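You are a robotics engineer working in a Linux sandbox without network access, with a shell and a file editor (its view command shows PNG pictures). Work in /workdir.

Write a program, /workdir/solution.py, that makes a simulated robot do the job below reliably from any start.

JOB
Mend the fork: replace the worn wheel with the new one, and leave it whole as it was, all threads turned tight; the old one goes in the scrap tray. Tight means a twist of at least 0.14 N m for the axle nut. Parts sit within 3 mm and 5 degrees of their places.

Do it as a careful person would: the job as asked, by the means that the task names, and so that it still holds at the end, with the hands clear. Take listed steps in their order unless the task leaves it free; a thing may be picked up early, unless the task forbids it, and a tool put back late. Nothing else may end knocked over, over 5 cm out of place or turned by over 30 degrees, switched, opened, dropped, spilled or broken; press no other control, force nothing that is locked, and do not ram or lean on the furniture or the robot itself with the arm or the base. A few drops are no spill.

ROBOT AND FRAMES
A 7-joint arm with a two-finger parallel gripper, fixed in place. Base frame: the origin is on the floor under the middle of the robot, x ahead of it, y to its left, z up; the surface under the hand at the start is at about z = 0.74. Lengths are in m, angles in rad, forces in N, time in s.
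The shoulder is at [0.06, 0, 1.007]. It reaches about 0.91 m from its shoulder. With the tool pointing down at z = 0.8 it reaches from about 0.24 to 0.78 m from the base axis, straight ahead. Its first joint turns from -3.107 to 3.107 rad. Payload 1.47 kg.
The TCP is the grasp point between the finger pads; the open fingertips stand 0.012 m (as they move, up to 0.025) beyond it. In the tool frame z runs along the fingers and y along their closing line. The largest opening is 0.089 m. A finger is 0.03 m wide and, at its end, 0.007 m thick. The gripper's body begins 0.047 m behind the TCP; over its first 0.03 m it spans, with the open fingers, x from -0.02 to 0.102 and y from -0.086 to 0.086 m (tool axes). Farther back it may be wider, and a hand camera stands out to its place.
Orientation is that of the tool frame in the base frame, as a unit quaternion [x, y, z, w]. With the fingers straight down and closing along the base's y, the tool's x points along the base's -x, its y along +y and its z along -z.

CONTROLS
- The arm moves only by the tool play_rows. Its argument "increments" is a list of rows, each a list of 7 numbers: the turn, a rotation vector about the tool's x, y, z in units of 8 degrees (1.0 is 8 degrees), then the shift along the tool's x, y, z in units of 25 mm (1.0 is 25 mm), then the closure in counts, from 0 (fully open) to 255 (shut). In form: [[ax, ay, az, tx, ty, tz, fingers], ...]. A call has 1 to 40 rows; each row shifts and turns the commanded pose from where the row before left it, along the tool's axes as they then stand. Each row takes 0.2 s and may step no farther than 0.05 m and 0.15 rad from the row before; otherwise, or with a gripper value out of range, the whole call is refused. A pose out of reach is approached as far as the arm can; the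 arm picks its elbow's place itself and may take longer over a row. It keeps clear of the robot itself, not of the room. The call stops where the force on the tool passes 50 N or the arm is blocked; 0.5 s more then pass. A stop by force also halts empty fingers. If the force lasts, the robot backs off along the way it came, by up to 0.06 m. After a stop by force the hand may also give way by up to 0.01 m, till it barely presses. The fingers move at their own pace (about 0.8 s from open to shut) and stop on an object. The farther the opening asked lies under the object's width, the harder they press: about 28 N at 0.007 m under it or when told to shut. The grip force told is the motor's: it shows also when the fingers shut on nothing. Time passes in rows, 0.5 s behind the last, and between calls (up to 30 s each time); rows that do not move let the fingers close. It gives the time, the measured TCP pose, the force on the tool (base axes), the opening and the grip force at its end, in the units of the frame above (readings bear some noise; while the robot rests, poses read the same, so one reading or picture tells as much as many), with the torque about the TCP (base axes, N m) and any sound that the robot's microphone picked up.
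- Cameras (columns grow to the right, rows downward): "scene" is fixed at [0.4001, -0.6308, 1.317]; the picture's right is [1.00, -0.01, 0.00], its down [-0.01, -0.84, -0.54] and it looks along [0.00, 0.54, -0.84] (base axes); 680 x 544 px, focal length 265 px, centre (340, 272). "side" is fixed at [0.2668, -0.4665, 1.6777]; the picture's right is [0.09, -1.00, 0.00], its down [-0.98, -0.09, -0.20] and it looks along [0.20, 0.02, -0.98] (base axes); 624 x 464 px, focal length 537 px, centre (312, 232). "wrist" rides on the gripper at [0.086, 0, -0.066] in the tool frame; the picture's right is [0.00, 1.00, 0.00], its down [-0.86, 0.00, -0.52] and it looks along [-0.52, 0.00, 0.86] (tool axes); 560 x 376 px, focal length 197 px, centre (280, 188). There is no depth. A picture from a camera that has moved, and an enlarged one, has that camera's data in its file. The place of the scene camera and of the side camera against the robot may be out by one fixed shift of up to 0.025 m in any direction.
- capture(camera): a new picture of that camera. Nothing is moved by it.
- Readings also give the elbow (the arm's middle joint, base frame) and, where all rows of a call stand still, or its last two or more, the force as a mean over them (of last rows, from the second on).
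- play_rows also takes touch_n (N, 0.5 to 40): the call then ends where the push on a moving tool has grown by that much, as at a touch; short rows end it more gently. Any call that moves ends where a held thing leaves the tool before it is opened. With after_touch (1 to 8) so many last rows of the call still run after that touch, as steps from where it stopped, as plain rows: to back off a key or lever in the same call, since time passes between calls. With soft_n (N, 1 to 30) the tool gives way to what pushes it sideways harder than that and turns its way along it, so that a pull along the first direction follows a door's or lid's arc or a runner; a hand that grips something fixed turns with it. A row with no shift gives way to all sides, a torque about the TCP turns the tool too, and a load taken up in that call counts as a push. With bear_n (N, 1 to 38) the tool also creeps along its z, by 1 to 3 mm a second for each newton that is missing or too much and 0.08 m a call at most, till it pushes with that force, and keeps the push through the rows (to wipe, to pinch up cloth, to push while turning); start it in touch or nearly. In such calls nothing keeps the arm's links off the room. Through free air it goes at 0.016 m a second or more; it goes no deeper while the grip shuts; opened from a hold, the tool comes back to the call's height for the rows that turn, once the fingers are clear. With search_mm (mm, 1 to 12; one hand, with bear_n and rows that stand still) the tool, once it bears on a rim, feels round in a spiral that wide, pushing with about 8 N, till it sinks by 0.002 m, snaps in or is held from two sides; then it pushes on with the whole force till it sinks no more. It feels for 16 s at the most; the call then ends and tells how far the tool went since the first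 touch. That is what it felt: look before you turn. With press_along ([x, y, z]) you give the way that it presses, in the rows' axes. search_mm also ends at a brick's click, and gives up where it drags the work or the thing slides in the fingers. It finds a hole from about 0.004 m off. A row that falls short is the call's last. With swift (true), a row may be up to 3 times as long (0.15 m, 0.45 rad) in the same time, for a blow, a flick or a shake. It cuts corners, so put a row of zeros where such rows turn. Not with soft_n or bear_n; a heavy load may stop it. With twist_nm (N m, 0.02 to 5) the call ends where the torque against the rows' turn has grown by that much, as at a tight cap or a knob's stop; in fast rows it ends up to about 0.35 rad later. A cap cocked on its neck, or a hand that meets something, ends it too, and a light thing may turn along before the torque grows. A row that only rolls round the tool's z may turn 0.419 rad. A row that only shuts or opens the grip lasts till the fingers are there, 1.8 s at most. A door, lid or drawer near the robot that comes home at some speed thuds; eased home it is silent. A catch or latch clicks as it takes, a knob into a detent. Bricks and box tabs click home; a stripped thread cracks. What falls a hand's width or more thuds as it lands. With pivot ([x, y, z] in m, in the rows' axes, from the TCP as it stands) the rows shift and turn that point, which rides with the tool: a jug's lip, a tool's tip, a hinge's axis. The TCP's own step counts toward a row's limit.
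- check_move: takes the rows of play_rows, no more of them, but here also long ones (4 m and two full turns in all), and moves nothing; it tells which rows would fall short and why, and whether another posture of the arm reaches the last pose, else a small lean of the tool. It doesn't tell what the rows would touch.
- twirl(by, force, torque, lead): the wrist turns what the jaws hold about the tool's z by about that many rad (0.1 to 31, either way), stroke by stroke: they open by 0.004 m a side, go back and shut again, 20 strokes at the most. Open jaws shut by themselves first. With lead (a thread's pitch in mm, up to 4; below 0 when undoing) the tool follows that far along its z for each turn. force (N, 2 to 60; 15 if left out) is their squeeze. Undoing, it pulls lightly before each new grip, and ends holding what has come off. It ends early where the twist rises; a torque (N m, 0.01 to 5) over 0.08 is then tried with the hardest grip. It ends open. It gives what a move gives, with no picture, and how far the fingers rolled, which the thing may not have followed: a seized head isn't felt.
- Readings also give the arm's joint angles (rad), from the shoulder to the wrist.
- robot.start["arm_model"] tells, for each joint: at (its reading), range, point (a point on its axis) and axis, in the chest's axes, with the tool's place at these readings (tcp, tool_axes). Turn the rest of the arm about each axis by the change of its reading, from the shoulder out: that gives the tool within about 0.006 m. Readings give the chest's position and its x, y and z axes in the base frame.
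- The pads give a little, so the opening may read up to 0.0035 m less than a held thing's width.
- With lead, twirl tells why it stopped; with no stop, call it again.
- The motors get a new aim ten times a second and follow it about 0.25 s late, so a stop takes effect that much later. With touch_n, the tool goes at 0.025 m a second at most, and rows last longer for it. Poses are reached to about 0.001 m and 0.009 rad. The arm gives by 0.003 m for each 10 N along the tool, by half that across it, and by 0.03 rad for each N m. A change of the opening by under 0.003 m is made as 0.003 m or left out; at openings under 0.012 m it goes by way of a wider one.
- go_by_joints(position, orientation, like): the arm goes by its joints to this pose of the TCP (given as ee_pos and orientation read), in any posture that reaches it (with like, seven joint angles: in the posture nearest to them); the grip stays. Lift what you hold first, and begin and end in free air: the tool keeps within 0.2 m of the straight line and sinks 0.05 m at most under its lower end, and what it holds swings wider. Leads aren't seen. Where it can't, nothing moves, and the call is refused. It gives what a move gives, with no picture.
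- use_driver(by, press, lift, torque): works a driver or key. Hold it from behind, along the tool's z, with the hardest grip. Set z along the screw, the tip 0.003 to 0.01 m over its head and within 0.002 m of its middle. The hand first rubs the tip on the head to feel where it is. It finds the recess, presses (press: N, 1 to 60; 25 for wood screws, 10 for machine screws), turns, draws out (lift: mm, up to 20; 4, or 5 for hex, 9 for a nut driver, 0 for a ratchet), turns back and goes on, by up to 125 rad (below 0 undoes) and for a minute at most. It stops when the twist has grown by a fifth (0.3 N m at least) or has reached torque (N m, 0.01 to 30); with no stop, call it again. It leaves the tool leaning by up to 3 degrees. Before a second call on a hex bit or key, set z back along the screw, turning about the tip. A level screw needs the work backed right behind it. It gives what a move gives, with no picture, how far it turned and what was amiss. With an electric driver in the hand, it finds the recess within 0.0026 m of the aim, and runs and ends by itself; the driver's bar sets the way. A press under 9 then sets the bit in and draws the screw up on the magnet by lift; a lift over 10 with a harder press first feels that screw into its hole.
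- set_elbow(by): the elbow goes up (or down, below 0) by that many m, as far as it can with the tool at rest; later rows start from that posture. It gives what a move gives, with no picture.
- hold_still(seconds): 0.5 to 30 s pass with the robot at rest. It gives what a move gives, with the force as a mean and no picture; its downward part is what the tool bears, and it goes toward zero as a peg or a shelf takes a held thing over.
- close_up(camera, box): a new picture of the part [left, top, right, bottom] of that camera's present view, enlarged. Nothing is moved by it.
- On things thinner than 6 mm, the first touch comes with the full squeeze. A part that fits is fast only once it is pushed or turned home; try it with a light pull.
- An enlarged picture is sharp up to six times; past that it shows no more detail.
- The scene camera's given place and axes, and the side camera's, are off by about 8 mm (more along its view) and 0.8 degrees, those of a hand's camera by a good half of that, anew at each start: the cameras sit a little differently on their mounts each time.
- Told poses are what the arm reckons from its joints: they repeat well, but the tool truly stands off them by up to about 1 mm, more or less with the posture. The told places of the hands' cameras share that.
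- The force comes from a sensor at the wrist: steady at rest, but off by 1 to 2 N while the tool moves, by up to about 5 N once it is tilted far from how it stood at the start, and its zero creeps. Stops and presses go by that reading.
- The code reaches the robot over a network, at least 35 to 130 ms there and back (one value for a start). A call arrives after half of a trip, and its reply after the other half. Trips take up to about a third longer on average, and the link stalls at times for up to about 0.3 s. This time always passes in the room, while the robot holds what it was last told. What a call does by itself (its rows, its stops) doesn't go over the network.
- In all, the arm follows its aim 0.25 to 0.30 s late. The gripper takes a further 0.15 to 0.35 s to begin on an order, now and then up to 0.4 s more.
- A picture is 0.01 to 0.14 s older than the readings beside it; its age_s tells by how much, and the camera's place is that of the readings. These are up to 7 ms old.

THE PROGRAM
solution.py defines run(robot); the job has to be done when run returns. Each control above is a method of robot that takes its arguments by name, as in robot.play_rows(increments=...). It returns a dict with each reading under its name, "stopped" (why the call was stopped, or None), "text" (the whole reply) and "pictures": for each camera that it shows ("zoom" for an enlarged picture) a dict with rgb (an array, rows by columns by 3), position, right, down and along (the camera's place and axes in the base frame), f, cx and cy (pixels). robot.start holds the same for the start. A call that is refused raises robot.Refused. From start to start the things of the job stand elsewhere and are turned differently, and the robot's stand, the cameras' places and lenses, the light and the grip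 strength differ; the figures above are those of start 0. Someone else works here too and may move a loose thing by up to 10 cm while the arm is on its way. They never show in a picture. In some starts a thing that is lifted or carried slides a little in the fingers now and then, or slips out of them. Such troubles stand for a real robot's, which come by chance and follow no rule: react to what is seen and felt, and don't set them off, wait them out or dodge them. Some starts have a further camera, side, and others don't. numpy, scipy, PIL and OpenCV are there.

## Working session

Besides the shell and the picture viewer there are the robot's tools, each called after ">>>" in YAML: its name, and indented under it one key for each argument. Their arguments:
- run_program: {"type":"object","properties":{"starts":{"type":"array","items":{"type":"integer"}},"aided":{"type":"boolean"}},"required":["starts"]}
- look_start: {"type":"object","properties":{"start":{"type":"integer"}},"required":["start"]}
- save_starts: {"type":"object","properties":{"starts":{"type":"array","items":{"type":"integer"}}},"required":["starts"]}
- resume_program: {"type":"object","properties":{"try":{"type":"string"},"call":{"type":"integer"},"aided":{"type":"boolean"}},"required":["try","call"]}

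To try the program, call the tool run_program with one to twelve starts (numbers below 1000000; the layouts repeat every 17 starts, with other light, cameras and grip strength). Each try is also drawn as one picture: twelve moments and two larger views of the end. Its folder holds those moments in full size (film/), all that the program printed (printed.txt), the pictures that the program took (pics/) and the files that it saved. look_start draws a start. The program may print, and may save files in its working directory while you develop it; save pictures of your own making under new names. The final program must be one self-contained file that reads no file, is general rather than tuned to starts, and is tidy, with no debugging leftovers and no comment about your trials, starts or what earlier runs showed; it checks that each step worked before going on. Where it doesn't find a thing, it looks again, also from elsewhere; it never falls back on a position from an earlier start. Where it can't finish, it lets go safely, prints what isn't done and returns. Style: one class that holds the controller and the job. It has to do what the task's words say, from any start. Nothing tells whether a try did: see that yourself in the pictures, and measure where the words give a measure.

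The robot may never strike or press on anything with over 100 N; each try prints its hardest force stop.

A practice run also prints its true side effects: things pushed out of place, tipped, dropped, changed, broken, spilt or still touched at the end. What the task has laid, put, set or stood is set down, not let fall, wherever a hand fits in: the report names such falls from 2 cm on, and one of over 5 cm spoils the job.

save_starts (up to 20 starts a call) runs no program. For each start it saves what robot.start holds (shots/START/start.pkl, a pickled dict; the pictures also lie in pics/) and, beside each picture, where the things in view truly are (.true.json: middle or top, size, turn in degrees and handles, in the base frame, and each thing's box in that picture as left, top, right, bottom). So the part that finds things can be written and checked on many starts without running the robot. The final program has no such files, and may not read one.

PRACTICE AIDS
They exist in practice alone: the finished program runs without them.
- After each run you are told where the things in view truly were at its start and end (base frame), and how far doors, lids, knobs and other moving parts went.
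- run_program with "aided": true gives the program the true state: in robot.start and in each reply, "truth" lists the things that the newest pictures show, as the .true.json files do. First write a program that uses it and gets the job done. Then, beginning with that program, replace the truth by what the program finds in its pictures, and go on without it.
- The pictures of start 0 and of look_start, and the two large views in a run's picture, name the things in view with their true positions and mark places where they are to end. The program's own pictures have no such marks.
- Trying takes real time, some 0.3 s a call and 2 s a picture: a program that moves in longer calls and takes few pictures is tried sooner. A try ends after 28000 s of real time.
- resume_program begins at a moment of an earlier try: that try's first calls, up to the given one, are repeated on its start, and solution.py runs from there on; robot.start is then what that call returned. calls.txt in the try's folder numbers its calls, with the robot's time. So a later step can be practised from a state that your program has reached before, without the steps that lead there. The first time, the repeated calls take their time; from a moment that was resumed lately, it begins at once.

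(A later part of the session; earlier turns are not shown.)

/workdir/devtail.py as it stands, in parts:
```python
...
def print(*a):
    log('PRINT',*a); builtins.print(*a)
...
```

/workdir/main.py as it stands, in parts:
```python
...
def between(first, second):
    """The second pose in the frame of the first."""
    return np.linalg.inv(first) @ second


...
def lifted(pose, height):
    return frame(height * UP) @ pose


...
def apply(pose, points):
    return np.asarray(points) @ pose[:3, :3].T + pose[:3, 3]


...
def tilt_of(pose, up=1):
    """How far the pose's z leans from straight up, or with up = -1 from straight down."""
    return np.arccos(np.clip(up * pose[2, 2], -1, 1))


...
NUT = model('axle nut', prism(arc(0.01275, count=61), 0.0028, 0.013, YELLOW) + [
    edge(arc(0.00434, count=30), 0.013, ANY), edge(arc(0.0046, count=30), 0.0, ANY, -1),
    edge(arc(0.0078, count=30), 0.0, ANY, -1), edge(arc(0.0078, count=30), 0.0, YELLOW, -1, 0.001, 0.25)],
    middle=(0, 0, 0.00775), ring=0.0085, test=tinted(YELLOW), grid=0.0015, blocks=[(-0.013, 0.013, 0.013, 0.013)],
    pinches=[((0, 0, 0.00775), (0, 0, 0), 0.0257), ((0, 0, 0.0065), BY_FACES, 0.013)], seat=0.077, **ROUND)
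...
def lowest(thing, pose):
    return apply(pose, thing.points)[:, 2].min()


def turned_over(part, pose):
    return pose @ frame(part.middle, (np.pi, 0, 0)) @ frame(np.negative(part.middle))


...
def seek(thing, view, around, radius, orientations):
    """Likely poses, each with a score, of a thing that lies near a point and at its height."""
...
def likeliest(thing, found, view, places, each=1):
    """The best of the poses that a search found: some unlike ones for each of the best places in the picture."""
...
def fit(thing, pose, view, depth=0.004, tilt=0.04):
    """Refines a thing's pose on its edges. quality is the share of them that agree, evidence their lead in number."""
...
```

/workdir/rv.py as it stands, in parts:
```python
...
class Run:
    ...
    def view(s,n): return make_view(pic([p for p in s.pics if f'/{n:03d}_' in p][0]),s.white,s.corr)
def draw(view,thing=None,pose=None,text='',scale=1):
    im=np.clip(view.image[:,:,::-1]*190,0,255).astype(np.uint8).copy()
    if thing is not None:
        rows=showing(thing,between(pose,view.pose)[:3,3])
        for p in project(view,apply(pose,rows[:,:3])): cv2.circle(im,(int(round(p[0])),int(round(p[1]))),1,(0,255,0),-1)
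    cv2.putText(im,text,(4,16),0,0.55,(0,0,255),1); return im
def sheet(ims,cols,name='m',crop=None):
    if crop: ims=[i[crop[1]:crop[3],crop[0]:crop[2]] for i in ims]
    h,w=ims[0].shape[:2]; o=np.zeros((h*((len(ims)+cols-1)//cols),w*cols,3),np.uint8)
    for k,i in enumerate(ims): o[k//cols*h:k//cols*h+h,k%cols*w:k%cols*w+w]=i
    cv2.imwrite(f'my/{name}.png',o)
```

```bash
cd /workdir; sed -n 800,1140p main.py
```

```text
            failed.append(tool)
            self.back_out()
        raise RuntimeError(f'the {part.name} could not be gripped')

    def lift(self, part):
        start = self.aim
        self.measure_in_hand()
        height = max(self.table + self.carry_height(), start[2, 3] + 0.02)
        if not self.move(at_height(start, height), step=0.005, touch_n=15):
            self.move(start, step=0.003, touch_n=6)
            self.release()
            raise InterruptedError(f'the {part.name} does not come free')

    def holds_square(self):
        """Whether the held part sits in the fingers in the usual way."""
        pose = self.tool @ self.in_hand
        usual = usual_grasp(self.held, np.eye(4), 0.0)
        return (self.width == self.held.pinches[0][2] and tilt_of(self.in_hand, -1) < 0.1
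                and distance(pose @ usual, self.tool) < 0.008)

    def carry_height(self):
        return CARRY_HEIGHT + (0.0 if self.holds_square() else 0.035)

    def holding_at(self, pose):
        """The tool's pose that puts the held part at this pose."""
        return pose @ np.linalg.inv(self.in_hand)

    def turned_for(self, pose, yaw):
        """A pose for a round part that lets the hand keep this yaw."""
        return pose @ frame(turn=(yaw - yaw_of(self.holding_at(pose))) * UP)

    def foot_over(self, pose):
        return lowest(self.held, self.tool @ self.in_hand) - lowest(self.held, pose)

    def bring_over(self, pose, height):
        """Brings the held part over a pose; tells whether it hangs there free and well seen."""
        self.travel(at_height(self.holding_at(pose), self.table + self.carry_height()))
        self.measure_in_hand()
        free = self.move(lifted(self.holding_at(pose), height), step=0.005, touch_n=5)
        return self.measure_in_hand() and free

    def lower_onto(self, pose, force):
        """Lowers the held part till it bears; gives how high over the pose it then is (endless if it met nothing)."""
        if self.move(lifted(self.holding_at(pose), -0.008), step=0.002, touch_n=force):
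            return np.inf
        return self.foot_over(pose)

    def back_out(self):
        """Draws the open fingers back the way they point, and up."""
        if tilt_of(self.aim, -1) > 0.2:
            self.move(lifted(self.aim @ frame((0, 0, -0.035)), 0.01), step=0.005)
        self.rise()

    def release(self, gap=None):
        part, self.held = self.held, None
        self.where[part.name] = self.tool @ self.in_hand
        if tilt_of(self.where[part.name]) > 0.15:
            self.fallen = part
        self.set_fingers(gap or opening_for(self.width))
        self.back_out()

    def parking_pose(self):
        """A pose for the held part on a bare place near the fork, as nearly upright as the hand can bring it."""
        part, lean = self.held, levelling(self.in_hand)
        outline = apply(self.in_hand, corners(part.blocks[0]))
        points = np.vstack([hand_points(self.width), apply(self.in_hand, part.points)])
        height = np.max(apply(lean, points)[:, 2])

        def merit(tool):
            room = self.clearance(apply(tool, outline) * (1, 1, 0) + self.table * UP, part) - 0.025
            value = self.comfort(tool, self.width, part) + 4 * min(room, 0) + min(room, 0.02) - 0.04 * distance(tool, self.fork)
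            if tilt_of(lean) > 0.45:        # the hand lies toward the table's front, and aslant to the forearm
                aslant = abs(wrap(np.arctan2(tool[1, 2], tool[0, 2]) - self.bearing(tool)))
                value += 0.1 * tool[:3, 2] @ self.fork[:3, 1] - 0.01 * abs(self.roll(tool)) - (not 0.5 < aslant < 1.6)
            return value - tilt_of(self.within_reach(pointing_down(tool[:3, 3] + 0.11 * UP, 0.0)), -1)

        places = apply(self.fork, list(product(np.arange(-0.2, 0.24, 0.015), np.arange(-0.15, 0.06, 0.015), [height])))
        yaws = self.working_yaw + (np.arange(12) * np.pi / 6 if tilt_of(lean) > 0.45 else np.zeros(1))
        return max((pointing_down(place, yaw) @ lean for place, yaw in product(places, yaws)), key=merit) @ self.in_hand

    def park(self, part):
        """Sets the held part down on the table; one that isn't held square is turned toward upright on the way."""
        for _ in range(3):
            pose = self.parking_pose()
            self.bring_over(pose, 0.012)
            if self.foot_over(pose) < 0.018 and self.lower_onto(pose, 3) < 0.005:
                if tilt_of(self.aim, -1) > 0.45:
                    self.move(lifted(self.aim, 0.001 - min(0.0, self.foot_over(pose))), step=0.002)
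                return self.release()
            self.taken_spots.append(frame(np.append(middle_of(part, pose)[:2], self.table)))
        raise RuntimeError(f'no place was found to set the {part.name} down')

    def transfer(self, part, put):
        """Takes a part and puts it somewhere, anew after each mishap."""
        for _ in range(12):
            try:
                if not self.held:
                    self.take(part)
                if self.holds_square():
                    return put(part)
                self.park(part)
            except InterruptedError as mishap:
                print(f'Trying again: {mishap}.')
        raise RuntimeError(f'the {part.name} could not be put in its place')

    # ------------------------------------------------------------ the steps of the job

    def fork_candidates(self):
        """Rough poses of the fork: from the first pictures, then from new ones with the hand elsewhere."""
        pictures = self.robot.start['pictures']
        for bearing in (0.0, 0.8, -0.8, 1.6, -1.6, None):
            fits = []
            for picture in pictures.values():
                view = make_view(picture, white_of(picture))
                found = seek(FORK, view, np.append(self.shoulder[:2], TABLE), 0.8, FORK.flat)
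                fits += [fit(FORK, poses[0], view, depth=0.015, tilt=0.01) for poses in likeliest(FORK, found, view, 3)]
            for best in sorted(fits, key=lambda result: -result.quality)[:3]:
                if best.quality > 0.4:
                    yield frame((*best.pose[:2, 3], TABLE), yaw_of(best.pose) * UP)
            if bearing is not None:
                self.travel(self.over_table(bearing, 0.42, LOOKOUT_HEIGHT, 2.4))
                pictures = {name: self.robot.capture(camera=name)['pictures'][name] for name in pictures}

    def find_fork(self):
        """Finds the fork and gives a wide picture of the table round it."""
        for rough in self.fork_candidates():
            self.fork = rough
            self.travel(next(self.lookouts(FORK)))
            picture = self.robot.capture(camera='wrist')['pictures']['wrist']
            self.white = white_of(picture)
            pose, _ = self.measure_fork(rough, 0.035, 0.6)
            if pose is not None:
                self.fork = frame(pose[:3, 3], yaw_of(pose) * UP)
                return picture
        raise RuntimeError('the fork was not found')

    def calibrate_camera(self):
        """Sees the fork from all round, which fixes the camera's place on the hand and the fork's on the table."""
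        first = self.roll(pointing_down(self.fork[:3, 3], self.working_yaw))
        for height, shift in ((0.16, 0.0), (0.175, 0.4), (0.15, -0.4)):
            place = np.append(apply(self.fork, (0.02, 0, 0))[:2], TABLE + height)
            views, poses = [], []
            for roll in (*(np.sign(first) * np.array([2.1, 0.0, -2.1]) + shift), first):
                self.travel(pointing_down(place, self.bearing(frame(place)) + roll))
                pose, view = self.measure_fork(self.fork, 0.012, 0.45)
                if pose is not None:
                    views.append(view)
                    poses.append(pose)
            if len(views) == 4:
                correction, fork, agreement = calibrate(views, poses)
                if agreement > 0.8:
                    self.correction, self.fork = correction, fork
                    return
        raise RuntimeError('the fork could not be measured')

    def feel_nut(self, margin):
        """How far the nut's top lies over where it is thought to be when it is home."""
        top = pointing_down(apply(self.seat(NUT), (0, 0, NUT.blocks[0][3] + TIPS)), self.working_yaw)
        self.move(lifted(top, margin))
        self.set_fingers(0)
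        if self.move(lifted(top, -margin), step=0.002, touch_n=3):
            raise RuntimeError('the nut was not felt on the axle')
        height = self.tool[2, 3] - top[2, 3]
        self.move(lifted(self.aim, 0.02), step=0.01)
        return height

    def survey(self):
        picture = self.find_fork()
        self.calibrate_camera()
        height = self.feel_nut(0.025)
        self.correction[:3, 3] += height * UP @ (self.tool @ self.camera_on_tool)[:3, :3]
        self.fork = lifted(self.fork, height)
        self.table = self.fork[2, 3]
        view = make_view(picture, self.white, self.correction)
        known = [(FORK, self.fork), (OLD, self.seat(OLD)), (NUT, self.seat(NUT))]
        for thing in (NEW, TRAY):
            found = seek(thing, view, self.fork[:3, 3], 0.4, thing.flat)
            guesses = [poses[0] for poses in likeliest(thing, found, view, 2)]
            best = best_fit(thing, guesses, view, depth=0.001, tilt=0.005)
            if best.quality > 0.4:
                self.where[thing.name] = best.pose
                known.append((thing, best.pose))
        self.room = map_table(view, self.fork, known)
        for thing in (NEW, TRAY):
            if thing.name not in self.where:
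                self.locate(thing)
        self.where.update({part.name: self.seat(part) for part in (OLD, LEG, NUT)})

    def twirl(self, foot, **arguments):
        """Turns the nut, whose foot is at this height over its seat; gives its new height and why it stopped."""
        self.move(usual_grasp(NUT, lifted(self.seat(NUT), foot), yaw_of(self.aim)), step=0.003, touch_n=10)
        stopped = self.command('twirl', **arguments) or ''
        self.aim = self.tool
        self.closure = round(255 * (1 - self.reading['finger_gap'] / OPEN))
        foot -= self.reading['fingers rolled'] * PITCH / (2 * np.pi)
        return float(np.clip(foot, 0, AXLE_TOP - NUT.seat)), stopped

    def unscrew(self, foot=0.0):
        """Turns the nut off its thread; it ends in the fingers or loose on the axle's tip."""
        width = NUT.pinches[0][2]
        self.set_fingers(opening_for(width))
        self.travel(at_height(usual_grasp(NUT, self.seat(NUT), self.working_yaw), self.table + CARRY_HEIGHT))
        for _ in range(10):
            foot, stopped = self.twirl(foot, by=-31, force=40, lead=-1000 * PITCH)
            if 'come off' in stopped or 'nothing' in stopped:
                self.where[NUT.name] = lifted(self.seat(NUT), foot)
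                if self.grips(width):
                    self.closure = round(255 * (1 - (width - 0.008) / OPEN))
                    self.held, self.in_hand, self.width = NUT, np.linalg.inv(usual_grasp(NUT, np.eye(4), 0.0)), width
                return
        raise RuntimeError('the nut did not come off its thread')

    def remove_nut(self):
        self.unscrew()
        self.transfer(NUT, self.park)

    def remove_wheel(self):
        try:
            self.transfer(OLD, self.scrap)
        except RuntimeError:
            if self.held or not self.is_scrapped():
                raise

    def scrap(self, wheel):
        """Sets the held wheel down in the tray, with the fingers toward the tray's far ends."""
        for _ in range(4):
            tray = self.locate(TRAY)
            floor = frame((*tray[:2, 3], self.table + TRAY_FLOOR))
            tools = [usual_grasp(wheel, floor, yaw_of(tray) + turn) for turn in np.arange(24) * np.pi / 12]
            pose = self.turned_for(floor, yaw_of(max(tools, key=lambda tool: self.comfort(tool, self.width, wheel))))
            self.bring_over(pose, TRAY.blocks[0][3] + 0.014)
            now = self.measure(TRAY, tray, least=0.35)
            if now is not None and distance(now, tray) < 0.008 and self.lower_onto(pose, 4) < 0.014:
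                self.release(self.width + 0.008)
                if not self.is_scrapped():
                    raise InterruptedError('the worn wheel is not in the tray')
                return
        raise RuntimeError('the worn wheel could not be set down in the tray')

    def is_scrapped(self):
        wheel = between(self.locate(TRAY), self.locate(OLD))
        return bool(np.all(np.abs(middle_of(OLD, wheel)[:2]) < (0.03, 0.04)) and lowest(OLD, wheel) < 0.012)

    def thread_on(self, part, rest):
        """Lowers the held part over the axle till its foot is at most this far over its seat."""
        for _ in range(3):
            yaw = self.working_yaw
            pose = self.seat(part) if part is LEG else self.turned_for(self.seat(part), yaw)
            hover = AXLE_TOP - part.seat + 0.006
            if not (self.bring_over(pose, hover) and self.holds_square()):
                break
            self.move(lifted(self.holding_at(pose), hover), step=0.002)
            if self.lower_onto(lifted(pose, rest - 0.002), 6) <= 0.002:
                return
            self.command('play_rows', increments=[[0, 0, 0, 0, 0, 0, self.closure]] * 15, bear_n=10, search_mm=4)
            self.aim = self.tool
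            self.measure_in_hand()
            if self.foot_over(pose) <= rest:
                return
        self.park(part)
        raise InterruptedError(f'the {part.name} did not go onto the axle')

    def mount(self, part):
        self.thread_on(part, 0.002)
        self.release()
        pose = self.measure(part, self.seat(part))
        if pose is None or distance(pose, self.seat(part)) > 0.003 or angle(pose, self.seat(part)) > 0.06:
            raise InterruptedError(f'the {part.name} does not sit in its place')

    def twist_of_nut(self):
        """Twists the nut on with the hardest grip; gives the twist that it held against."""
        self.set_fingers(0)
        twist, zero = 0.0, self.reading['torque'][2]
        for _ in range(4):
            self.command('play_rows', increments=[[0, 0, 0.5, 0, 0, 0, 255]])
            twist = max(twist, self.reading['torque'][2] - zero)
        self.set_fingers(opening_for(self.width))
        self.aim = self.tool
        return twist

    def screw_on(self, nut):
        self.thread_on(nut, AXLE_TOP - nut.seat)
        foot = self.foot_over(self.seat(nut))
        self.held = None
        self.where[nut.name] = self.seat(nut)
        for _ in range(7):
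            foot, stopped = self.twirl(foot, by=31, force=20, torque=TIGHT + 0.01, lead=1000 * PITCH)
            if 'nothing' in stopped:
                self.fallen = nut
                raise InterruptedError('the nut fell off the axle')
            if stopped and self.twist_of_nut() >= TIGHT:
                break
        else:
            raise RuntimeError('the nut did not come tight')
        self.rise()
        foot = self.feel_nut(0.015)
        if foot > 0.002:
            self.unscrew(foot)
            raise InterruptedError('the nut came tight before it was home')

    def finish(self):
        self.set_fingers(OPEN)
        if not self.is_scrapped():
            self.transfer(OLD, self.scrap)
        self.rise(0.24)

    def let_go(self):
        """Sets down what is held, if it can, and takes the hand clear."""
        try:
            if self.held:
                self.park(self.held)
        except (RuntimeError, InterruptedError, self.robot.Refused):
            if self.held:
                self.move(at_height(self.aim, self.table), step=0.003, touch_n=3)
        self.held = None
        self.set_fingers(min(OPEN, self.reading['finger_gap'] + 0.012))
        self.rise(0.24)

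    def work(self):
        steps = [('find the fork and its parts', self.survey),
                 ('take the axle nut off', self.remove_nut),
                 ('take the fork leg off', lambda: self.transfer(LEG, self.park)),
                 ('put the worn wheel in the scrap tray', self.remove_wheel),
                 ('fit the new wheel', lambda: self.transfer(NEW, self.mount)),
                 ('put the fork leg back', lambda: self.transfer(LEG, self.mount)),
                 ('screw the axle nut tight', lambda: self.transfer(NUT, self.screw_on)),
                 ('check the tray and clear the hand', self.finish)]
        for number, (_, step) in enumerate(steps):
            try:
                step()
            except (RuntimeError, InterruptedError, self.robot.Refused) as trouble:
                print(f'Stopped: {trouble}. Not done: {"; ".join(name for name, _ in steps[number:])}.')
                return self.let_go()
        print('Done: the new wheel is fitted, the nut is home and tight, and the worn wheel lies in the tray.')


def run(robot):
    ForkRepair(robot).work()
```

```bash
cd /workdir; cat devtail.py; cat chaos.py; cat rv.py; cat t9.py; cat lg.py; cat mk.py
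```

```text
# ---- development logging
import builtins, time, traceback
def log(*a):
    with open('log.txt','a') as f: builtins.print(*a,file=f)
def print(*a):
    log('PRINT',*a); builtins.print(*a)
np.set_printoptions(precision=1,suppress=True,linewidth=200)
NAMES={'fork leg':'red fork leg'}
class Spy:
    def __init__(s,r): s.r=r; s.T={}; s.Refused=r.Refused; s.start=r.start; s.n=0; s.t=0; s.low=9; s.wound=0; s.note(r.start)
    def note(s,o):
        for t in o.get('truth') or []:
            if 'centre' in t: s.T[t['name']]=t
    def __getattr__(s,name):
        def f(**k):
            o=getattr(s.r,name)(**k); s.n+=1; s.note(o); s.t=o.get('time_s',s.t)
            if o['stopped'] and ('as much as was asked' not in o['stopped'] or k.get('touch_n',0)>=5): log('    stop',s.n,name,k.get('touch_n'),o['stopped'][:110],o.get('ee_pos'),o.get('force'))
            if 'elbow' in o:
                s.low=min(s.low,o['elbow'][2])
                if o['elbow'][2]<0.95: log('    elbow',s.n,o['elbow'])
            if 'joint angles' in o and abs(o['orientation'][2])+abs(o['orientation'][3])<0.1:
                J=o['joint angles']; w=max(abs(wrap(J[0]-np.arctan2(o['ee_pos'][1],o['ee_pos'][0]-0.06))),abs(J[2]),abs(J[4])); s.wound=max(s.wound,w)
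            if name=='go_by_joints': log('UNWIND',s.n,'was',round(s.wound,2),o['joint angles']); s.wound=0
            if 'out of reach' in o['text']: log('SHORT',s.n,[l for l in o['text'].split('\n') if 'out of reach' in l][0][47:])
            if name=='twirl': log('    twirl',s.n,o['fingers rolled'],o['ee_pos'],o['finger_gap'],o['force'],s.T.get('axle nut',{}).get('centre'))
            if 'search_mm' in k: log('    search',s.n,o.get('the tool went since the first touch'),o['ee_pos'],o['force'])
            if 'microphone' in o['text'] or 'sound' in o['text'].lower(): log('    sound',s.n,[l for l in o['text'].split('\n') if 'sound' in l.lower() or 'microphone' in l])
            return o
        return f
def traced(cls):
    def desc(self,x):
        if isinstance(x,np.ndarray) and x.shape==(4,4):
            if self.fork is None: return str(x[:3,3]*1000)
            d=between(self.fork,x); return f'{d[:3,3]*1000} y{np.degrees(yaw_of(d)):.1f} t{np.degrees(tilt_of(x)):.1f}'
        if isinstance(x,SimpleNamespace): return getattr(x,'name','view')
        if isinstance(x,tuple): return ' '.join(desc(self,y) for y in x)
        if isinstance(x,float): return f'{x:.4f}'
        if callable(x): return x.__name__
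        return str(x)[:60] if not isinstance(x,dict) else 'pic'
    def err(self,thing,pose):
        t=self.robot.T.get(NAMES.get(thing.name,thing.name))
        if t is None or pose is None: return ''
        b=thing.blocks[0]; c=apply(pose,[(b[0]+b[1])/2,0,b[3]/2]); return f'err {(c-t["centre"])@self.fork[:3,:3]*1000} true tilt {t["tilt"]}'
    def wrapit(name):
        f=getattr(cls,name)
        def g(self,*a,**k):
            if name in('transfer','unscrew','finish','survey'): log(f'== {self.robot.n} {self.robot.t:.0f}s',name,desc(self,a))
            t0=time.process_time(); Q.clear(); r=f(self,*a,**k); q=' '.join(f'q{x:.2f}' for x in Q[-1:])
            if name=='measure': log('  measure',self.robot.n,a[0].name,q,desc(self,r),err(self,a[0],r))
            elif name=='measure_in_hand': log('  inhand',self.robot.n,q,between(usual_grasp(self.held,np.eye(4),0.0),np.linalg.inv(self.in_hand))[:3,3]*1000,f't{np.degrees(tilt_of(self.in_hand,-1)):.1f}',self.reading['finger_gap'],'F',self.reading['force'],err(self,self.held,self.tool@self.in_hand))
            elif name=='measure_fork': log('  fork',self.robot.n,q,desc(self,r[0]))
            elif name=='survey': log('  corr',self.correction[:3,3]*1000,np.degrees(turn_of(self.correction))*100,'fork',self.fork[:3,3]*1000,np.degrees(yaw_of(self.fork)),{k:desc(self,v) for k,v in self.where.items() if k in('new wheel','scrap tray')}); cv2.imwrite('room.png',np.clip(128+self.room*2000,0,255).astype(np.uint8))
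            elif name=='lower_onto': log('  lower',self.robot.n,f'{r*1000:.1f}','off',between(a[0],self.tool@self.in_hand)[:2,3]*1000,self.reading['force'])
            elif name not in('transfer','unscrew','finish'): log(' ',name,self.robot.n,desc(self,r),f'cpu{time.process_time()-t0:.1f}')
            return r
        setattr(cls,name,g)
    for n in('transfer','unscrew','finish','survey','measure','measure_in_hand','measure_fork','lower_onto','parking_pose','choose_grasp','feel_nut','twist_of_nut','spot','is_scrapped'): wrapit(n)
Q=[]
_best=best_fit
def best_fit(*a,**k):
    r=_best(*a,**k); Q.append(r.quality); return r
traced(ForkRepair)
def run(robot):
    s=Spy(robot)
    try: ForkRepair(s).work()
    except Exception: log(traceback.format_exc()); raise
    log('END',s.n,s.t,time.process_time(),'elbow',s.low,'wound',round(s.wound,2))

import pickle, base64
PARTS={p.name:p for p in (NUT,LEG,NEW,OLD,TRAY)}
def save_state(j):
    d={k:v for k,v in vars(j).items() if k!='robot'}; d['held']=j.held.name if j.held else None
    d['reading']={k:v for k,v in j.reading.items() if k not in('pictures','truth')}
    d['lens']=SimpleNamespace(**dict(vars(j.lens),image=np.zeros(j.lens.image.shape[:2]+(0,))))
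    d['T']=j.robot.T; d['n']=j.robot.n; d['room']=j.room.astype(np.float16)
    pickle.dump(d,open(f'state_{j.robot.n}.pkl','wb'))
def load_state(robot,blob):
    import zlib
    d=pickle.loads(zlib.decompress(base64.b64decode(blob))); s=Spy(robot); s.T=d.pop('T'); s.n=d.pop('n')
    j=ForkRepair.__new__(ForkRepair); vars(j).update(d); j.robot=s; j.held=PARTS.get(d['held']); j.room=j.room.astype(float)
    return j
def snap(j,tag,thing=None,pose=None):
    v=j.look() if thing is None else j.zoom(thing,pose,0.025)
    keep(j,tag,v)
def keep(j,tag,v):
    d=dict(vars(v)); d['image']=cv2.imencode('.png',np.clip(v.image*170,0,255).astype(np.uint8))[1]
    d.update(truth=dict(j.robot.T),tool=j.tool,fork=j.fork,gap=j.reading['finger_gap'])
    pickle.dump(d,open(f'{j.robot.n:03d}_{tag}.pkl','wb'))

# ---- practice harness: lets go of the held part at random moments, to exercise the recovery code
import random
P_DROP, MAX_DROPS, ONLY = 0.45, 6, None
class Dropper(Spy):
    def play_rows(s, **k):
        j=s.j; rows=k['increments']; call=Spy.__getattr__(s,'play_rows')
        if not j.held: s.left=None
        elif s.left is None:
            fresh=j.tool[2,3]-j.table>0.045
            go=s.drops<MAX_DROPS and (ONLY is None or j.held.name in ONLY) and s.rng.random()<P_DROP*(1.6 if fresh else 1)*(0.3 if not j.holds_square() else 1)
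            s.left=s.rng.randrange(3,26) if go else 10**6
        if j.held and 'bear_n' not in k and np.abs(np.array(rows)[:,:6]).sum()>0:
            n=s.left; s.left-=len(rows)
            if s.left<0:
                n=max(n,1); c=int(max(0,255*(1-(j.width+0.02)/OPEN)))
                z=j.tool[2,3]-0.025*np.sum(np.array(rows)[:n,5]); s.left=10**6
                if z>j.table+0.055 and z>j.tool[2,3]-0.02:
                    s.drops+=1; n=min(n,len(rows)-1)
                    o=call(**dict(k,increments=rows[:n]+[r[:6]+[c] for r in rows[n:n+3]]))
                    call(increments=[[0,0,0,0,0,0,c]]*3)
                    o=call(increments=[[0,0,0,0,0,0,min(255,j.closure+12)]])
                    t=s.T.get(NAMES.get(j.held.name,j.held.name))
                    log('DROP',s.n,j.held.name,'from',between(j.fork,frame(o['ee_pos']))[:3,3]*1000,'to',apply(np.linalg.inv(j.fork),t['centre'])*1000,'tilt',t['tilt'])
                    o['stopped']='dropped'
                    return o
        return call(**k)
def run(robot):
    s=Dropper(robot); s.drops=0; s.left=None; s.rng=random.Random(int(robot.start['pictures']['wrist']['rgb'].sum())); s.j=ForkRepair(s)
    try: s.j.work()
    except Exception: log(traceback.format_exc()); raise
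    log('END',s.n,s.t,time.process_time(),'elbow',s.low,'wound',round(s.wound,2))
import json,re,glob,cv2,numpy as np
from main import *
def pic(path):
    d=json.load(open(path[:-4]+'.json')); d['rgb']=cv2.imread(path)[:,:,::-1].copy(); return d
def nums(s): return np.array([float(x) for x in re.findall(r'-?\d+\.?\d*',s)])
class Run:
    def __init__(s,name):
        s.d='runs/'+name; s.log=open(s.d+'/log.txt').read()
        v=nums(re.search(r'corr (.*?)\{',s.log).group(1))
        s.corr=frame(v[:3]/1000,np.radians(v[3:6]/100)); s.fork=frame(v[6:9]/1000,np.radians(v[9])*UP)
        s.pics=sorted(glob.glob(s.d+'/pics/*.png')); s.white=white_of(pic([p for p in s.pics if 'wrist' in p][1]))
    def view(s,n): return make_view(pic([p for p in s.pics if f'/{n:03d}_' in p][0]),s.white,s.corr)
def draw(view,thing=None,pose=None,text='',scale=1):
    im=np.clip(view.image[:,:,::-1]*190,0,255).astype(np.uint8).copy()
    if thing is not None:
        rows=showing(thing,between(pose,view.pose)[:3,3])
        for p in project(view,apply(pose,rows[:,:3])): cv2.circle(im,(int(round(p[0])),int(round(p[1]))),1,(0,255,0),-1)
    cv2.putText(im,text,(4,16),0,0.55,(0,0,255),1); return im
def sheet(ims,cols,name='m',crop=None):
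    if crop: ims=[i[crop[1]:crop[3],crop[0]:crop[2]] for i in ims]
    h,w=ims[0].shape[:2]; o=np.zeros((h*((len(ims)+cols-1)//cols),w*cols,3),np.uint8)
    for k,i in enumerate(ims): o[k//cols*h:k//cols*h+h,k%cols*w:k%cols*w+w]=i
    cv2.imwrite(f'my/{name}.png',o)
from rv import *
r=Run('027_start79'); ims=[]
up=r.fork@frame((-0.1020,-0.0452,0.0))
for n in (242,243,249):
    v=r.view(n)
    for p in (up,turned_over(NUT,up)@frame((0,0,0.0025))):
        f=fit(NUT,p,v,0.01,0.2); print(n,round(f.quality,2),round(f.evidence,1),np.degrees(tilt_of(f.pose)),between(r.fork,f.pose)[:3,3]*1000)
        ims.append(draw(v,NUT,f.pose,f'{n}'))
sheet(ims[::2]+ims[1::2],3,crop=(130,60,430,316))
import sys,glob,re
# lg.py runprefix : compact story of each run
for d in sorted(glob.glob(f'runs/{sys.argv[1]}*')):
    L=open(d+'/log.txt').read().split('\n'); print('#',d[5:]); nn=0
    for l in L:
        if re.match(r'  spot \d+ None',l): nn+=1; continue
        if re.match(r'DROP|UNWIND|SHORT|PRINT (?!Done|.*slipped)|END|Traceback|\w*Error|  spot',l) or ('stop' in l and not re.search('asked|come off|sank',l)):
            l=re.sub(r'; the commanded pose[^\[]*',' ',l); l=re.sub(r'(\d)\.\d(?=[ \]])',r'\1',l); l=re.sub(' +',' ',l)
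            print('  ',(f'({nn} none)' if nn else '')+l[:120]); nn=0
import sys,zlib,base64
# mk.py tail.py [state.pkl]
src=open('main.py').read()+open('devtail.py').read()
if len(sys.argv)>2: src+='\nBLOB='+repr(base64.b64encode(zlib.compress(open(sys.argv[2],'rb').read())))+'\n'
if len(sys.argv)>1: src+=open(sys.argv[1]).read()
open('solution.py','w').write(src)
```

```bash
cd /workdir; grep -n "" runs/027_start79/log.txt | sed -n '/DROP.*axle nut/,$p' | cut -c1-190 | tail -60; ls runs/027_start79/pics | grep png | sed -n '/23[0-9]_/,/25[0-9]_/p' | head -30
```

```text
105:DROP 215 axle nut from [-111.     0.4  105.8] to [-101.2  -45.7    6.9] tilt 180
106:PRINT Trying again: the axle nut slipped out of the fingers.
107:  measure 221 axle nut q0.91 [-101.3  -44.9    0.9] y44.8 t6.9 err [0.6 0.4 0.5] true tilt 180
108:  spot 221 [-101.3  -44.9    0.9] y44.8 t6.9 cpu0.4
109:  choose_grasp 221 [-98.1 -46.4  30.1] y-175.6 t173.1 0.0257 cpu0.1
110:  measure 226 axle nut q0.86 [-102.7  -44.7    0.9] y44.9 t6.6 err [-0.8  0.8  0.5] true tilt 180
111:  measure 228 axle nut q0.80 [-102.9  -44.8    0.8] y44.8 t5.5 err [-1.1  0.6  0.3] true tilt 180
112:  inhand 230 q0.78 [ 0.5  0.8 -4.9] t2.0 0.026 F [0.1, 0.4, 0.5] err [-2.   0.7 -2. ] true tilt 180
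113:  inhand 233 q0.82 [-0.   0.4 -5. ] t3.1 0.026 F [-0.6, 0.5, -0.3] err [-1.5  0.3 -2.1] true tilt 175
114:  inhand 235 q0.82 [ 0.8  1.3 -5.4] t4.7 0.026 F [-0.2, 0.5, -0.1] err [-0.5  0.5 -2.4] true tilt 176
115:  lower 237 inf off [-0.2  0.1] [0.7, 3.3, 0.2]
116:    search 238 [-0.0018, 0.0025, -0.0029] [0.3098, 0.5683, 0.8444] [0.7, -11.8, 11.1]
117:  inhand 239 q0.73 [-4.3 -3.9 -3.1] t4.2 0.026 F [0.7, -11.8, 11.1] err [ 0.3  0.4 -3. ] true tilt 179
118:    twirl 242 16.947 [0.3119, 0.5655, 0.8447] 0.0393 [-0.2, 0.2, 0.1] [0.312, 0.565, 0.823]
119:    twirl 244 15.359 [0.3111, 0.5653, 0.8441] 0.0393 [-0.2, -0.1, 0.2] [0.312, 0.566, 0.823]
120:    twirl 246 15.708 [0.3111, 0.5658, 0.8466] 0.0393 [-0.3, 0.5, 0.3] [0.311, 0.566, 0.823]
121:    twirl 248 15.708 [0.3108, 0.5654, 0.8434] 0.0393 [-0.6, 0.3, 0.3] [0.311, 0.565, 0.823]
122:    twirl 250 15.359 [0.3107, 0.5652, 0.8446] 0.0393 [-0.4, 0.2, 0.3] [0.311, 0.566, 0.823]
123:    twirl 252 15.708 [0.3107, 0.565, 0.8447] 0.0393 [-0.6, 0.6, 0.3] [0.311, 0.565, 0.823]
124:    twirl 254 15.708 [0.3116, 0.565, 0.8462] 0.0393 [-0.8, 0.7, 0.3] [0.311, 0.565, 0.823]
125:PRINT Stopped: the nut did not come tight. Not done: screw the axle nut tight; check the tray and clear the hand.
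126:END 256 1005.8 18.328713393 elbow 1.124 wound 0.93
230_zoom.png
232_zoom.png
234_zoom.png
240_wrist.png
241_zoom.png
242_zoom.png
243_zoom.png
249_zoom.png
251_zoom.png
```

```bash
cd /workdir; python t9.py
```

```text
242 0.89 44.3 4.945901823690921 [-101.34692993  -44.8148246    -2.14669287]
242 0.84 53.5 178.30379618657733 [-100.95653378  -45.1001179    13.27036109]
243 0.86 42.3 5.128660803827294 [-101.38138619  -44.79327377   -1.92170395]
243 0.83 52.3 178.26470336238896 [-100.870509    -45.12809925   13.22378814]
249 0.79 35.0 1.5646612921954137 [-101.27612851  -44.832306     -2.87029281]
249 0.88 58.5 178.01053521253533 [-101.89384044  -45.00769136   13.16318297]
```

```bash
cd /workdir; cat > t10.py <<'E'
from rv import *
r=Run('027_start79')
wide,close=r.view(240),r.view(241)
found=seek(NUT,wide,np.append(apply(r.fork,(-0.1,-0.04,0))[:2],r.fork[2,3]),0.1,NUT.flat)
g=likeliest(NUT,found,wide,3,3)[0]
for guess in g:
    f=fit(NUT,guess,close,0.01,0.2); print('up',round(f.quality,2),round(f.evidence,1),np.degrees(tilt_of(f.pose)),between(r.fork,f.pose)[:3,3]*1000,(lowest(NUT,f.pose)-r.fork[2,3])*1000)
    for kw in ({},dict(depth=0.01,tilt=0.2)):
        h=fit(NUT,turned_over(NUT,f.pose),close,**kw); print('  ov',round(h.quality,2),round(h.evidence,1),np.degrees(tilt_of(h.pose)),between(r.fork,h.pose)[:3,3]*1000,(lowest(NUT,h.pose)-r.fork[2,3])*1000)
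    h=fit(NUT,lifted(turned_over(NUT,guess),-0.0025),close,0.01,0.2); print('  og',round(h.quality,2),round(h.evidence,1),np.degrees(tilt_of(h.pose)),between(r.fork,h.pose)[:3,3]*1000,(lowest(NUT,h.pose)-r.fork[2,3])*1000)
sheet([draw(close),draw(close,NUT,f.pose),draw(close,NUT,h.pose)],3,crop=(130,60,430,316))
E
python t10.py
```

```text
up 0.0 -36.4 0.0 [-101.08470453  -44.59057906    0.        ] 0.0
  ov 0.0 -48.4 180.0 [-101.08470453  -44.59057906   15.5       ] 2.5000000000000577
  ov 0.0 -48.4 180.0 [-101.08470453  -44.59057906   15.5       ] 2.5000000000000577
  og 0.0 -48.4 180.0 [-101.08470453  -44.59057906   13.        ] 1.1102230246251565e-13
```

View /workdir/my/m.png

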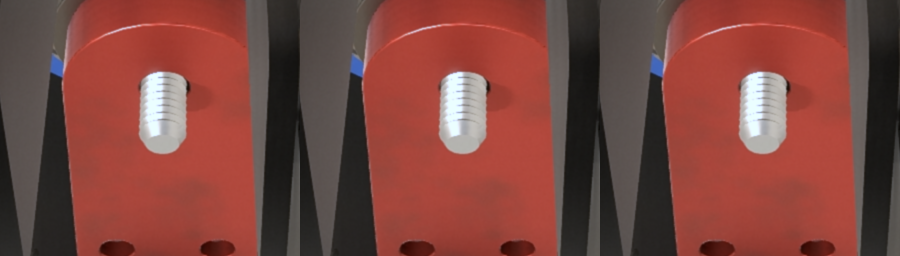

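```bash
cd /workdir; sed -i 's/r.view(241)/r.view(242)/' t10.py; python t10.py
```

```text
up 0.89 44.6 6.5509795134759266 [-101.54716317  -44.85662315   -2.34590488] -3.2320383317535617
  ov 0.76 43.9 175.17724974837003 [-100.19669394  -45.51323112   12.46277657] -1.5631197281187337
  ov 0.87 56.5 179.29800508394604 [-101.01652578  -45.07995616   13.38644988] 0.23121523678559797
  og 0.87 56.9 178.94927086107467 [-101.1004315   -45.03545398   13.51748414] 0.2858649872669039
```

View /workdir/my/m.png

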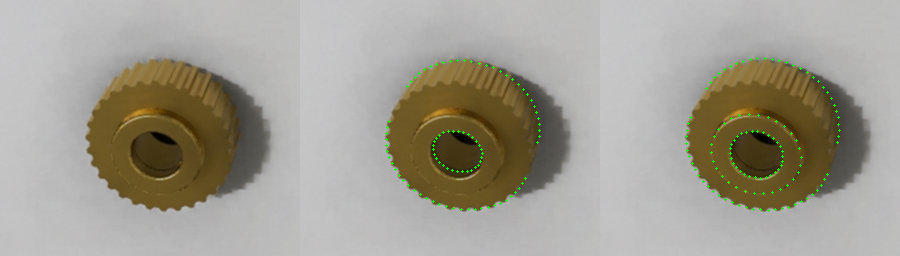

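```bash
cd /workdir; grep -n "worn wheel" runs/027_start77/log.txt | cut -c1-170 | head -50; grep -n "worn wheel" runs/024_start72/log.txt | cut -c1-170 | head -30
```

```text
82:== 190 611s transfer worn wheel scrap
83:  measure 193 worn wheel q0.82 [ 0.3  0.3 31.8] y0.0 t0.0 err [-1.   1.6 -0.6] true tilt 0
85:  measure 198 worn wheel q0.79 [-0.4 -0.2 31.5] y-0.0 t0.0 err [-1.7  1.1 -0.9] true tilt 0
86:  measure 200 worn wheel q0.77 [-0.6 -0.4 31.4] y-0.0 t0.0 err [-1.9  0.9 -1. ] true tilt 0
88:DROP 207 worn wheel from [ 96.7  44.5 140.4] to [-385.4  272.6   41.9] tilt 90
89:PRINT Trying again: the worn wheel slipped out of the fingers.
90:  measure 220 worn wheel q0.64 [ 31.5 -15.6  40.3] y1.5 t90.0 err [ 416.5 -270.7   -1.6] true tilt 90
93:  measure 225 worn wheel q0.45 [ 28.8 -15.5  46.8] y2.1 t90.0 err [ 413.7 -270.7    4.9] true tilt 90
95:  measure 252 worn wheel q0.60 [36.7 55.9 69.3] y-89.8 t69.5 err [ 422.3 -233.1   33.5] true tilt 90
98:  measure 257 worn wheel q0.08 None 
100:  measure 274 worn wheel q0.69 [ 60.2 -32.6  37.8] y91.7 t90.0 err [ 463.1 -304.7   -4.1] true tilt 90
103:  measure 279 worn wheel q0.63 [ 61.3 -32.4  37.8] y90.7 t90.0 err [ 464.3 -304.8   -4.1] true tilt 90
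105:  measure 281 worn wheel q0.70 [ 61.7 -29.8  37.8] y91.3 t90.0 err [ 464.6 -302.1   -4.1] true tilt 90
106:  measure 296 worn wheel q0.59 [62.8 -0.8 46. ] y-90.7 t90.0 err [ 465.7 -273.6    4.1] true tilt 90
109:  measure 301 worn wheel q0.14 None 
110:  measure 316 worn wheel q0.69 [95.5  5.4 37.8] y89.8 t90.0 err [ 463.5 -267.1   -4.1] true tilt 90
113:  measure 321 worn wheel q0.22 None 
114:  measure 336 worn wheel q0.68 [94.4  5.7 37.8] y-89.5 t90.0 err [ 462.4 -267.1   -4.1] true tilt 90
117:  measure 341 worn wheel q0.64 [95.8  6.7 43.9] y-90.1 t90.0 err [ 463.7 -265.9    2. ] true tilt 90
118:  measure 356 worn wheel q0.62 [87.4  0.8 44.3] y10.3 t112.5 err [ 456.7 -272.4   -4.3] true tilt 90
121:  measure 361 worn wheel q0.51 [89.5  1.7 43.5] y10.4 t112.1 err [ 458.7 -271.1   -5. ] true tilt 90
122:  measure 363 worn wheel q0.55 [87.6  0.4 43.5] y10.3 t112.3 err [ 456.8 -272.6   -5. ] true tilt 90
125:PRINT Trying again: the worn wheel does not come free.
126:  measure 384 worn wheel q0.62 [87.6  0.3 52.9] y-9.7 t135.9 err [ 461.  -271.1   -1.6] true tilt 90
129:  measure 389 worn wheel q0.47 [86.6 -1.5 57.4] y-9.7 t136.4 err [ 460.  -272.8    2.8] true tilt 90
130:  measure 391 worn wheel q0.38 None 
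131:  measure 407 worn wheel q0.52 None 
133:  measure 420 worn wheel q0.57 [80.4 -8.8 35.1] y169.8 t70.2 err [ 449.5 -279.9   -0.9] true tilt 90
136:  measure 425 worn wheel q0.24 None 
137:  measure 440 worn wheel q0.62 [65.2 -0.1 44.4] y170.1 t110.3 err [ 467.  -274.8   -3.6] true tilt 90
140:  measure 445 worn wheel q0.16 None 
141:  measure 460 worn wheel q0.55 [82.8 -5.  41.3] y91.0 t90.0 err [ 450.7 -277.9   -0.6] true tilt 90
144:  measure 465 worn wheel q0.30 None 
145:  measure 480 worn wheel q0.72 [60.1  8.3 37.8] y91.1 t90.0 err [ 463.  -264.    -4.1] true tilt 90
148:  measure 485 worn wheel q0.12 None 
149:  measure 500 worn wheel q0.59 [60.5  1.9 42.8] y-169.5 t107.9 err [ 462.4 -268.    -4.4] true tilt 90
152:  measure 505 worn wheel q0.28 None 
153:  measure 520 worn wheel q0.54 None 
155:  measure 533 worn wheel q0.69 [65.9 -4.2 37.8] y-91.8 t90.0 err [ 468.9 -277.4   -4.1] true tilt 90
158:  measure 538 worn wheel q0.16 None 
159:  measure 553 worn wheel q0.59 [31.  19.6 39.9] y4.0 t90.0 err [ 417.7 -270.5   -2. ] true tilt 90
162:  measure 558 worn wheel q0.58 [25.7 19.1 37.8] y3.0 t90.0 err [ 412.1 -271.    -4.1] true tilt 90
164:  measure 575 worn wheel q0.68 [127.5 125.   38.1] y23.7 t90.0 err [ 520.  -163.7   -3.8] true tilt 90
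167:PRINT Stopped: the worn wheel could not be gripped. Not done: put the worn wheel in the scrap tray; fit the new wheel; put the fork leg back; screw the axle nut tight
29:== 53 284s transfer worn wheel scrap
30:  measure 56 worn wheel q0.85 [-0.  -0.  31.8] y-0.0 t0.0 err [-0.3 -0.5  0.4] true tilt 0
32:  measure 61 worn wheel q0.84 [-0.1 -0.1 31.8] y-0.0 t0.0 err [-0.4 -0.5  0.4] true tilt 0
33:  measure 63 worn wheel q0.76 [-0.5 -0.  31.6] y-0.0 t0.0 err [-0.8 -0.5  0.2] true tilt 0
36:PRINT Trying again: the worn wheel slipped out of the fingers.
37:  measure 71 worn wheel q0.65 [-17.8 -12.6 104.7] y-3.1 t90.0 err [-17.1   4.5  55.8] true tilt 0
40:  measure 76 worn wheel q0.18 None 
41:  measure 82 worn wheel q0.77 [-26.   11.3 108.1] y-178.7 t90.0 err [-25.9  -6.6  59.2] true tilt 0
44:  measure 87 worn wheel q0.26 None 
45:  measure 96 worn wheel q0.78 [-28.4   9.4 105.5] y1.2 t90.0 err [-28.3  -8.6  56.6] true tilt 0
48:  measure 101 worn wheel q0.16 None 
49:  measure 106 worn wheel q0.71 [-28.8   8.2 107.1] y-0.3 t90.0 err [-29.2  -9.7  58.2] true tilt 0
52:  measure 111 worn wheel q0.49 [-33.    8.6 110.3] y0.1 t90.0 err [-33.2  -9.4  61.4] true tilt 0
53:  measure 120 worn wheel q0.70 [68.7  0.2 44.1] y0.1 t20.2 err [74.4 -0.7 11.7] true tilt 0
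56:  measure 125 worn wheel q0.38 None 
57:  measure 131 worn wheel q0.93 [ 0.1  0.2 31.2] y0.1 t0.0 err [-0.2 -0.2 -0.2] true tilt 0
60:  measure 136 worn wheel q0.84 [-0.4  0.4 31.8] y0.1 t0.0 err [-0.6 -0.1  0.4] true tilt 0
61:  measure 138 worn wheel q0.76 [-0.6  0.1 31.8] y0.1 t0.0 err [-0.9 -0.4  0.4] true tilt 0
64:DROP 143 worn wheel from [-0.4  0.3 95.7] to [ 0.3  0.4 48.9] tilt 0
65:PRINT Trying again: the worn wheel slipped out of the fingers.
66:  measure 149 worn wheel q0.78 [-57.5  -0.5  66. ] y89.8 t90.0 err [-40.3  -1.   17.1] true tilt 0
69:  measure 154 worn wheel q0.15 None 
70:  measure 163 worn wheel q0.53 None 
72:  measure 170 worn wheel q0.81 [10.3 65.  98.4] y-179.7 t90.0 err [10.1 47.1 49.5] true tilt 0
75:  measure 175 worn wheel q0.62 [ 12.4  64.6 103.9] y-179.2 t90.0 err [12.3 46.6 55. ] true tilt 0
76:  measure 182 worn wheel q0.84 [ 0.2 -0.1 31.6] y0.1 t0.0 err [-0.1 -0.5  0.2] true tilt 0
79:  measure 187 worn wheel q0.82 [-0.1 -0.4 31.8] y0.1 t0.0 err [-0.3 -0.8  0.4] true tilt 0
80:  measure 189 worn wheel q0.77 [-0.4 -0.3 31.7] y0.1 t0.0 err [-0.7 -0.7  0.3] true tilt 0
82:DROP 194 worn wheel from [ -0.    0.2 134.3] to [ 0.3  0.4 48.9] tilt 0
83:PRINT Trying again: the worn wheel slipped out of the fingers.
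```

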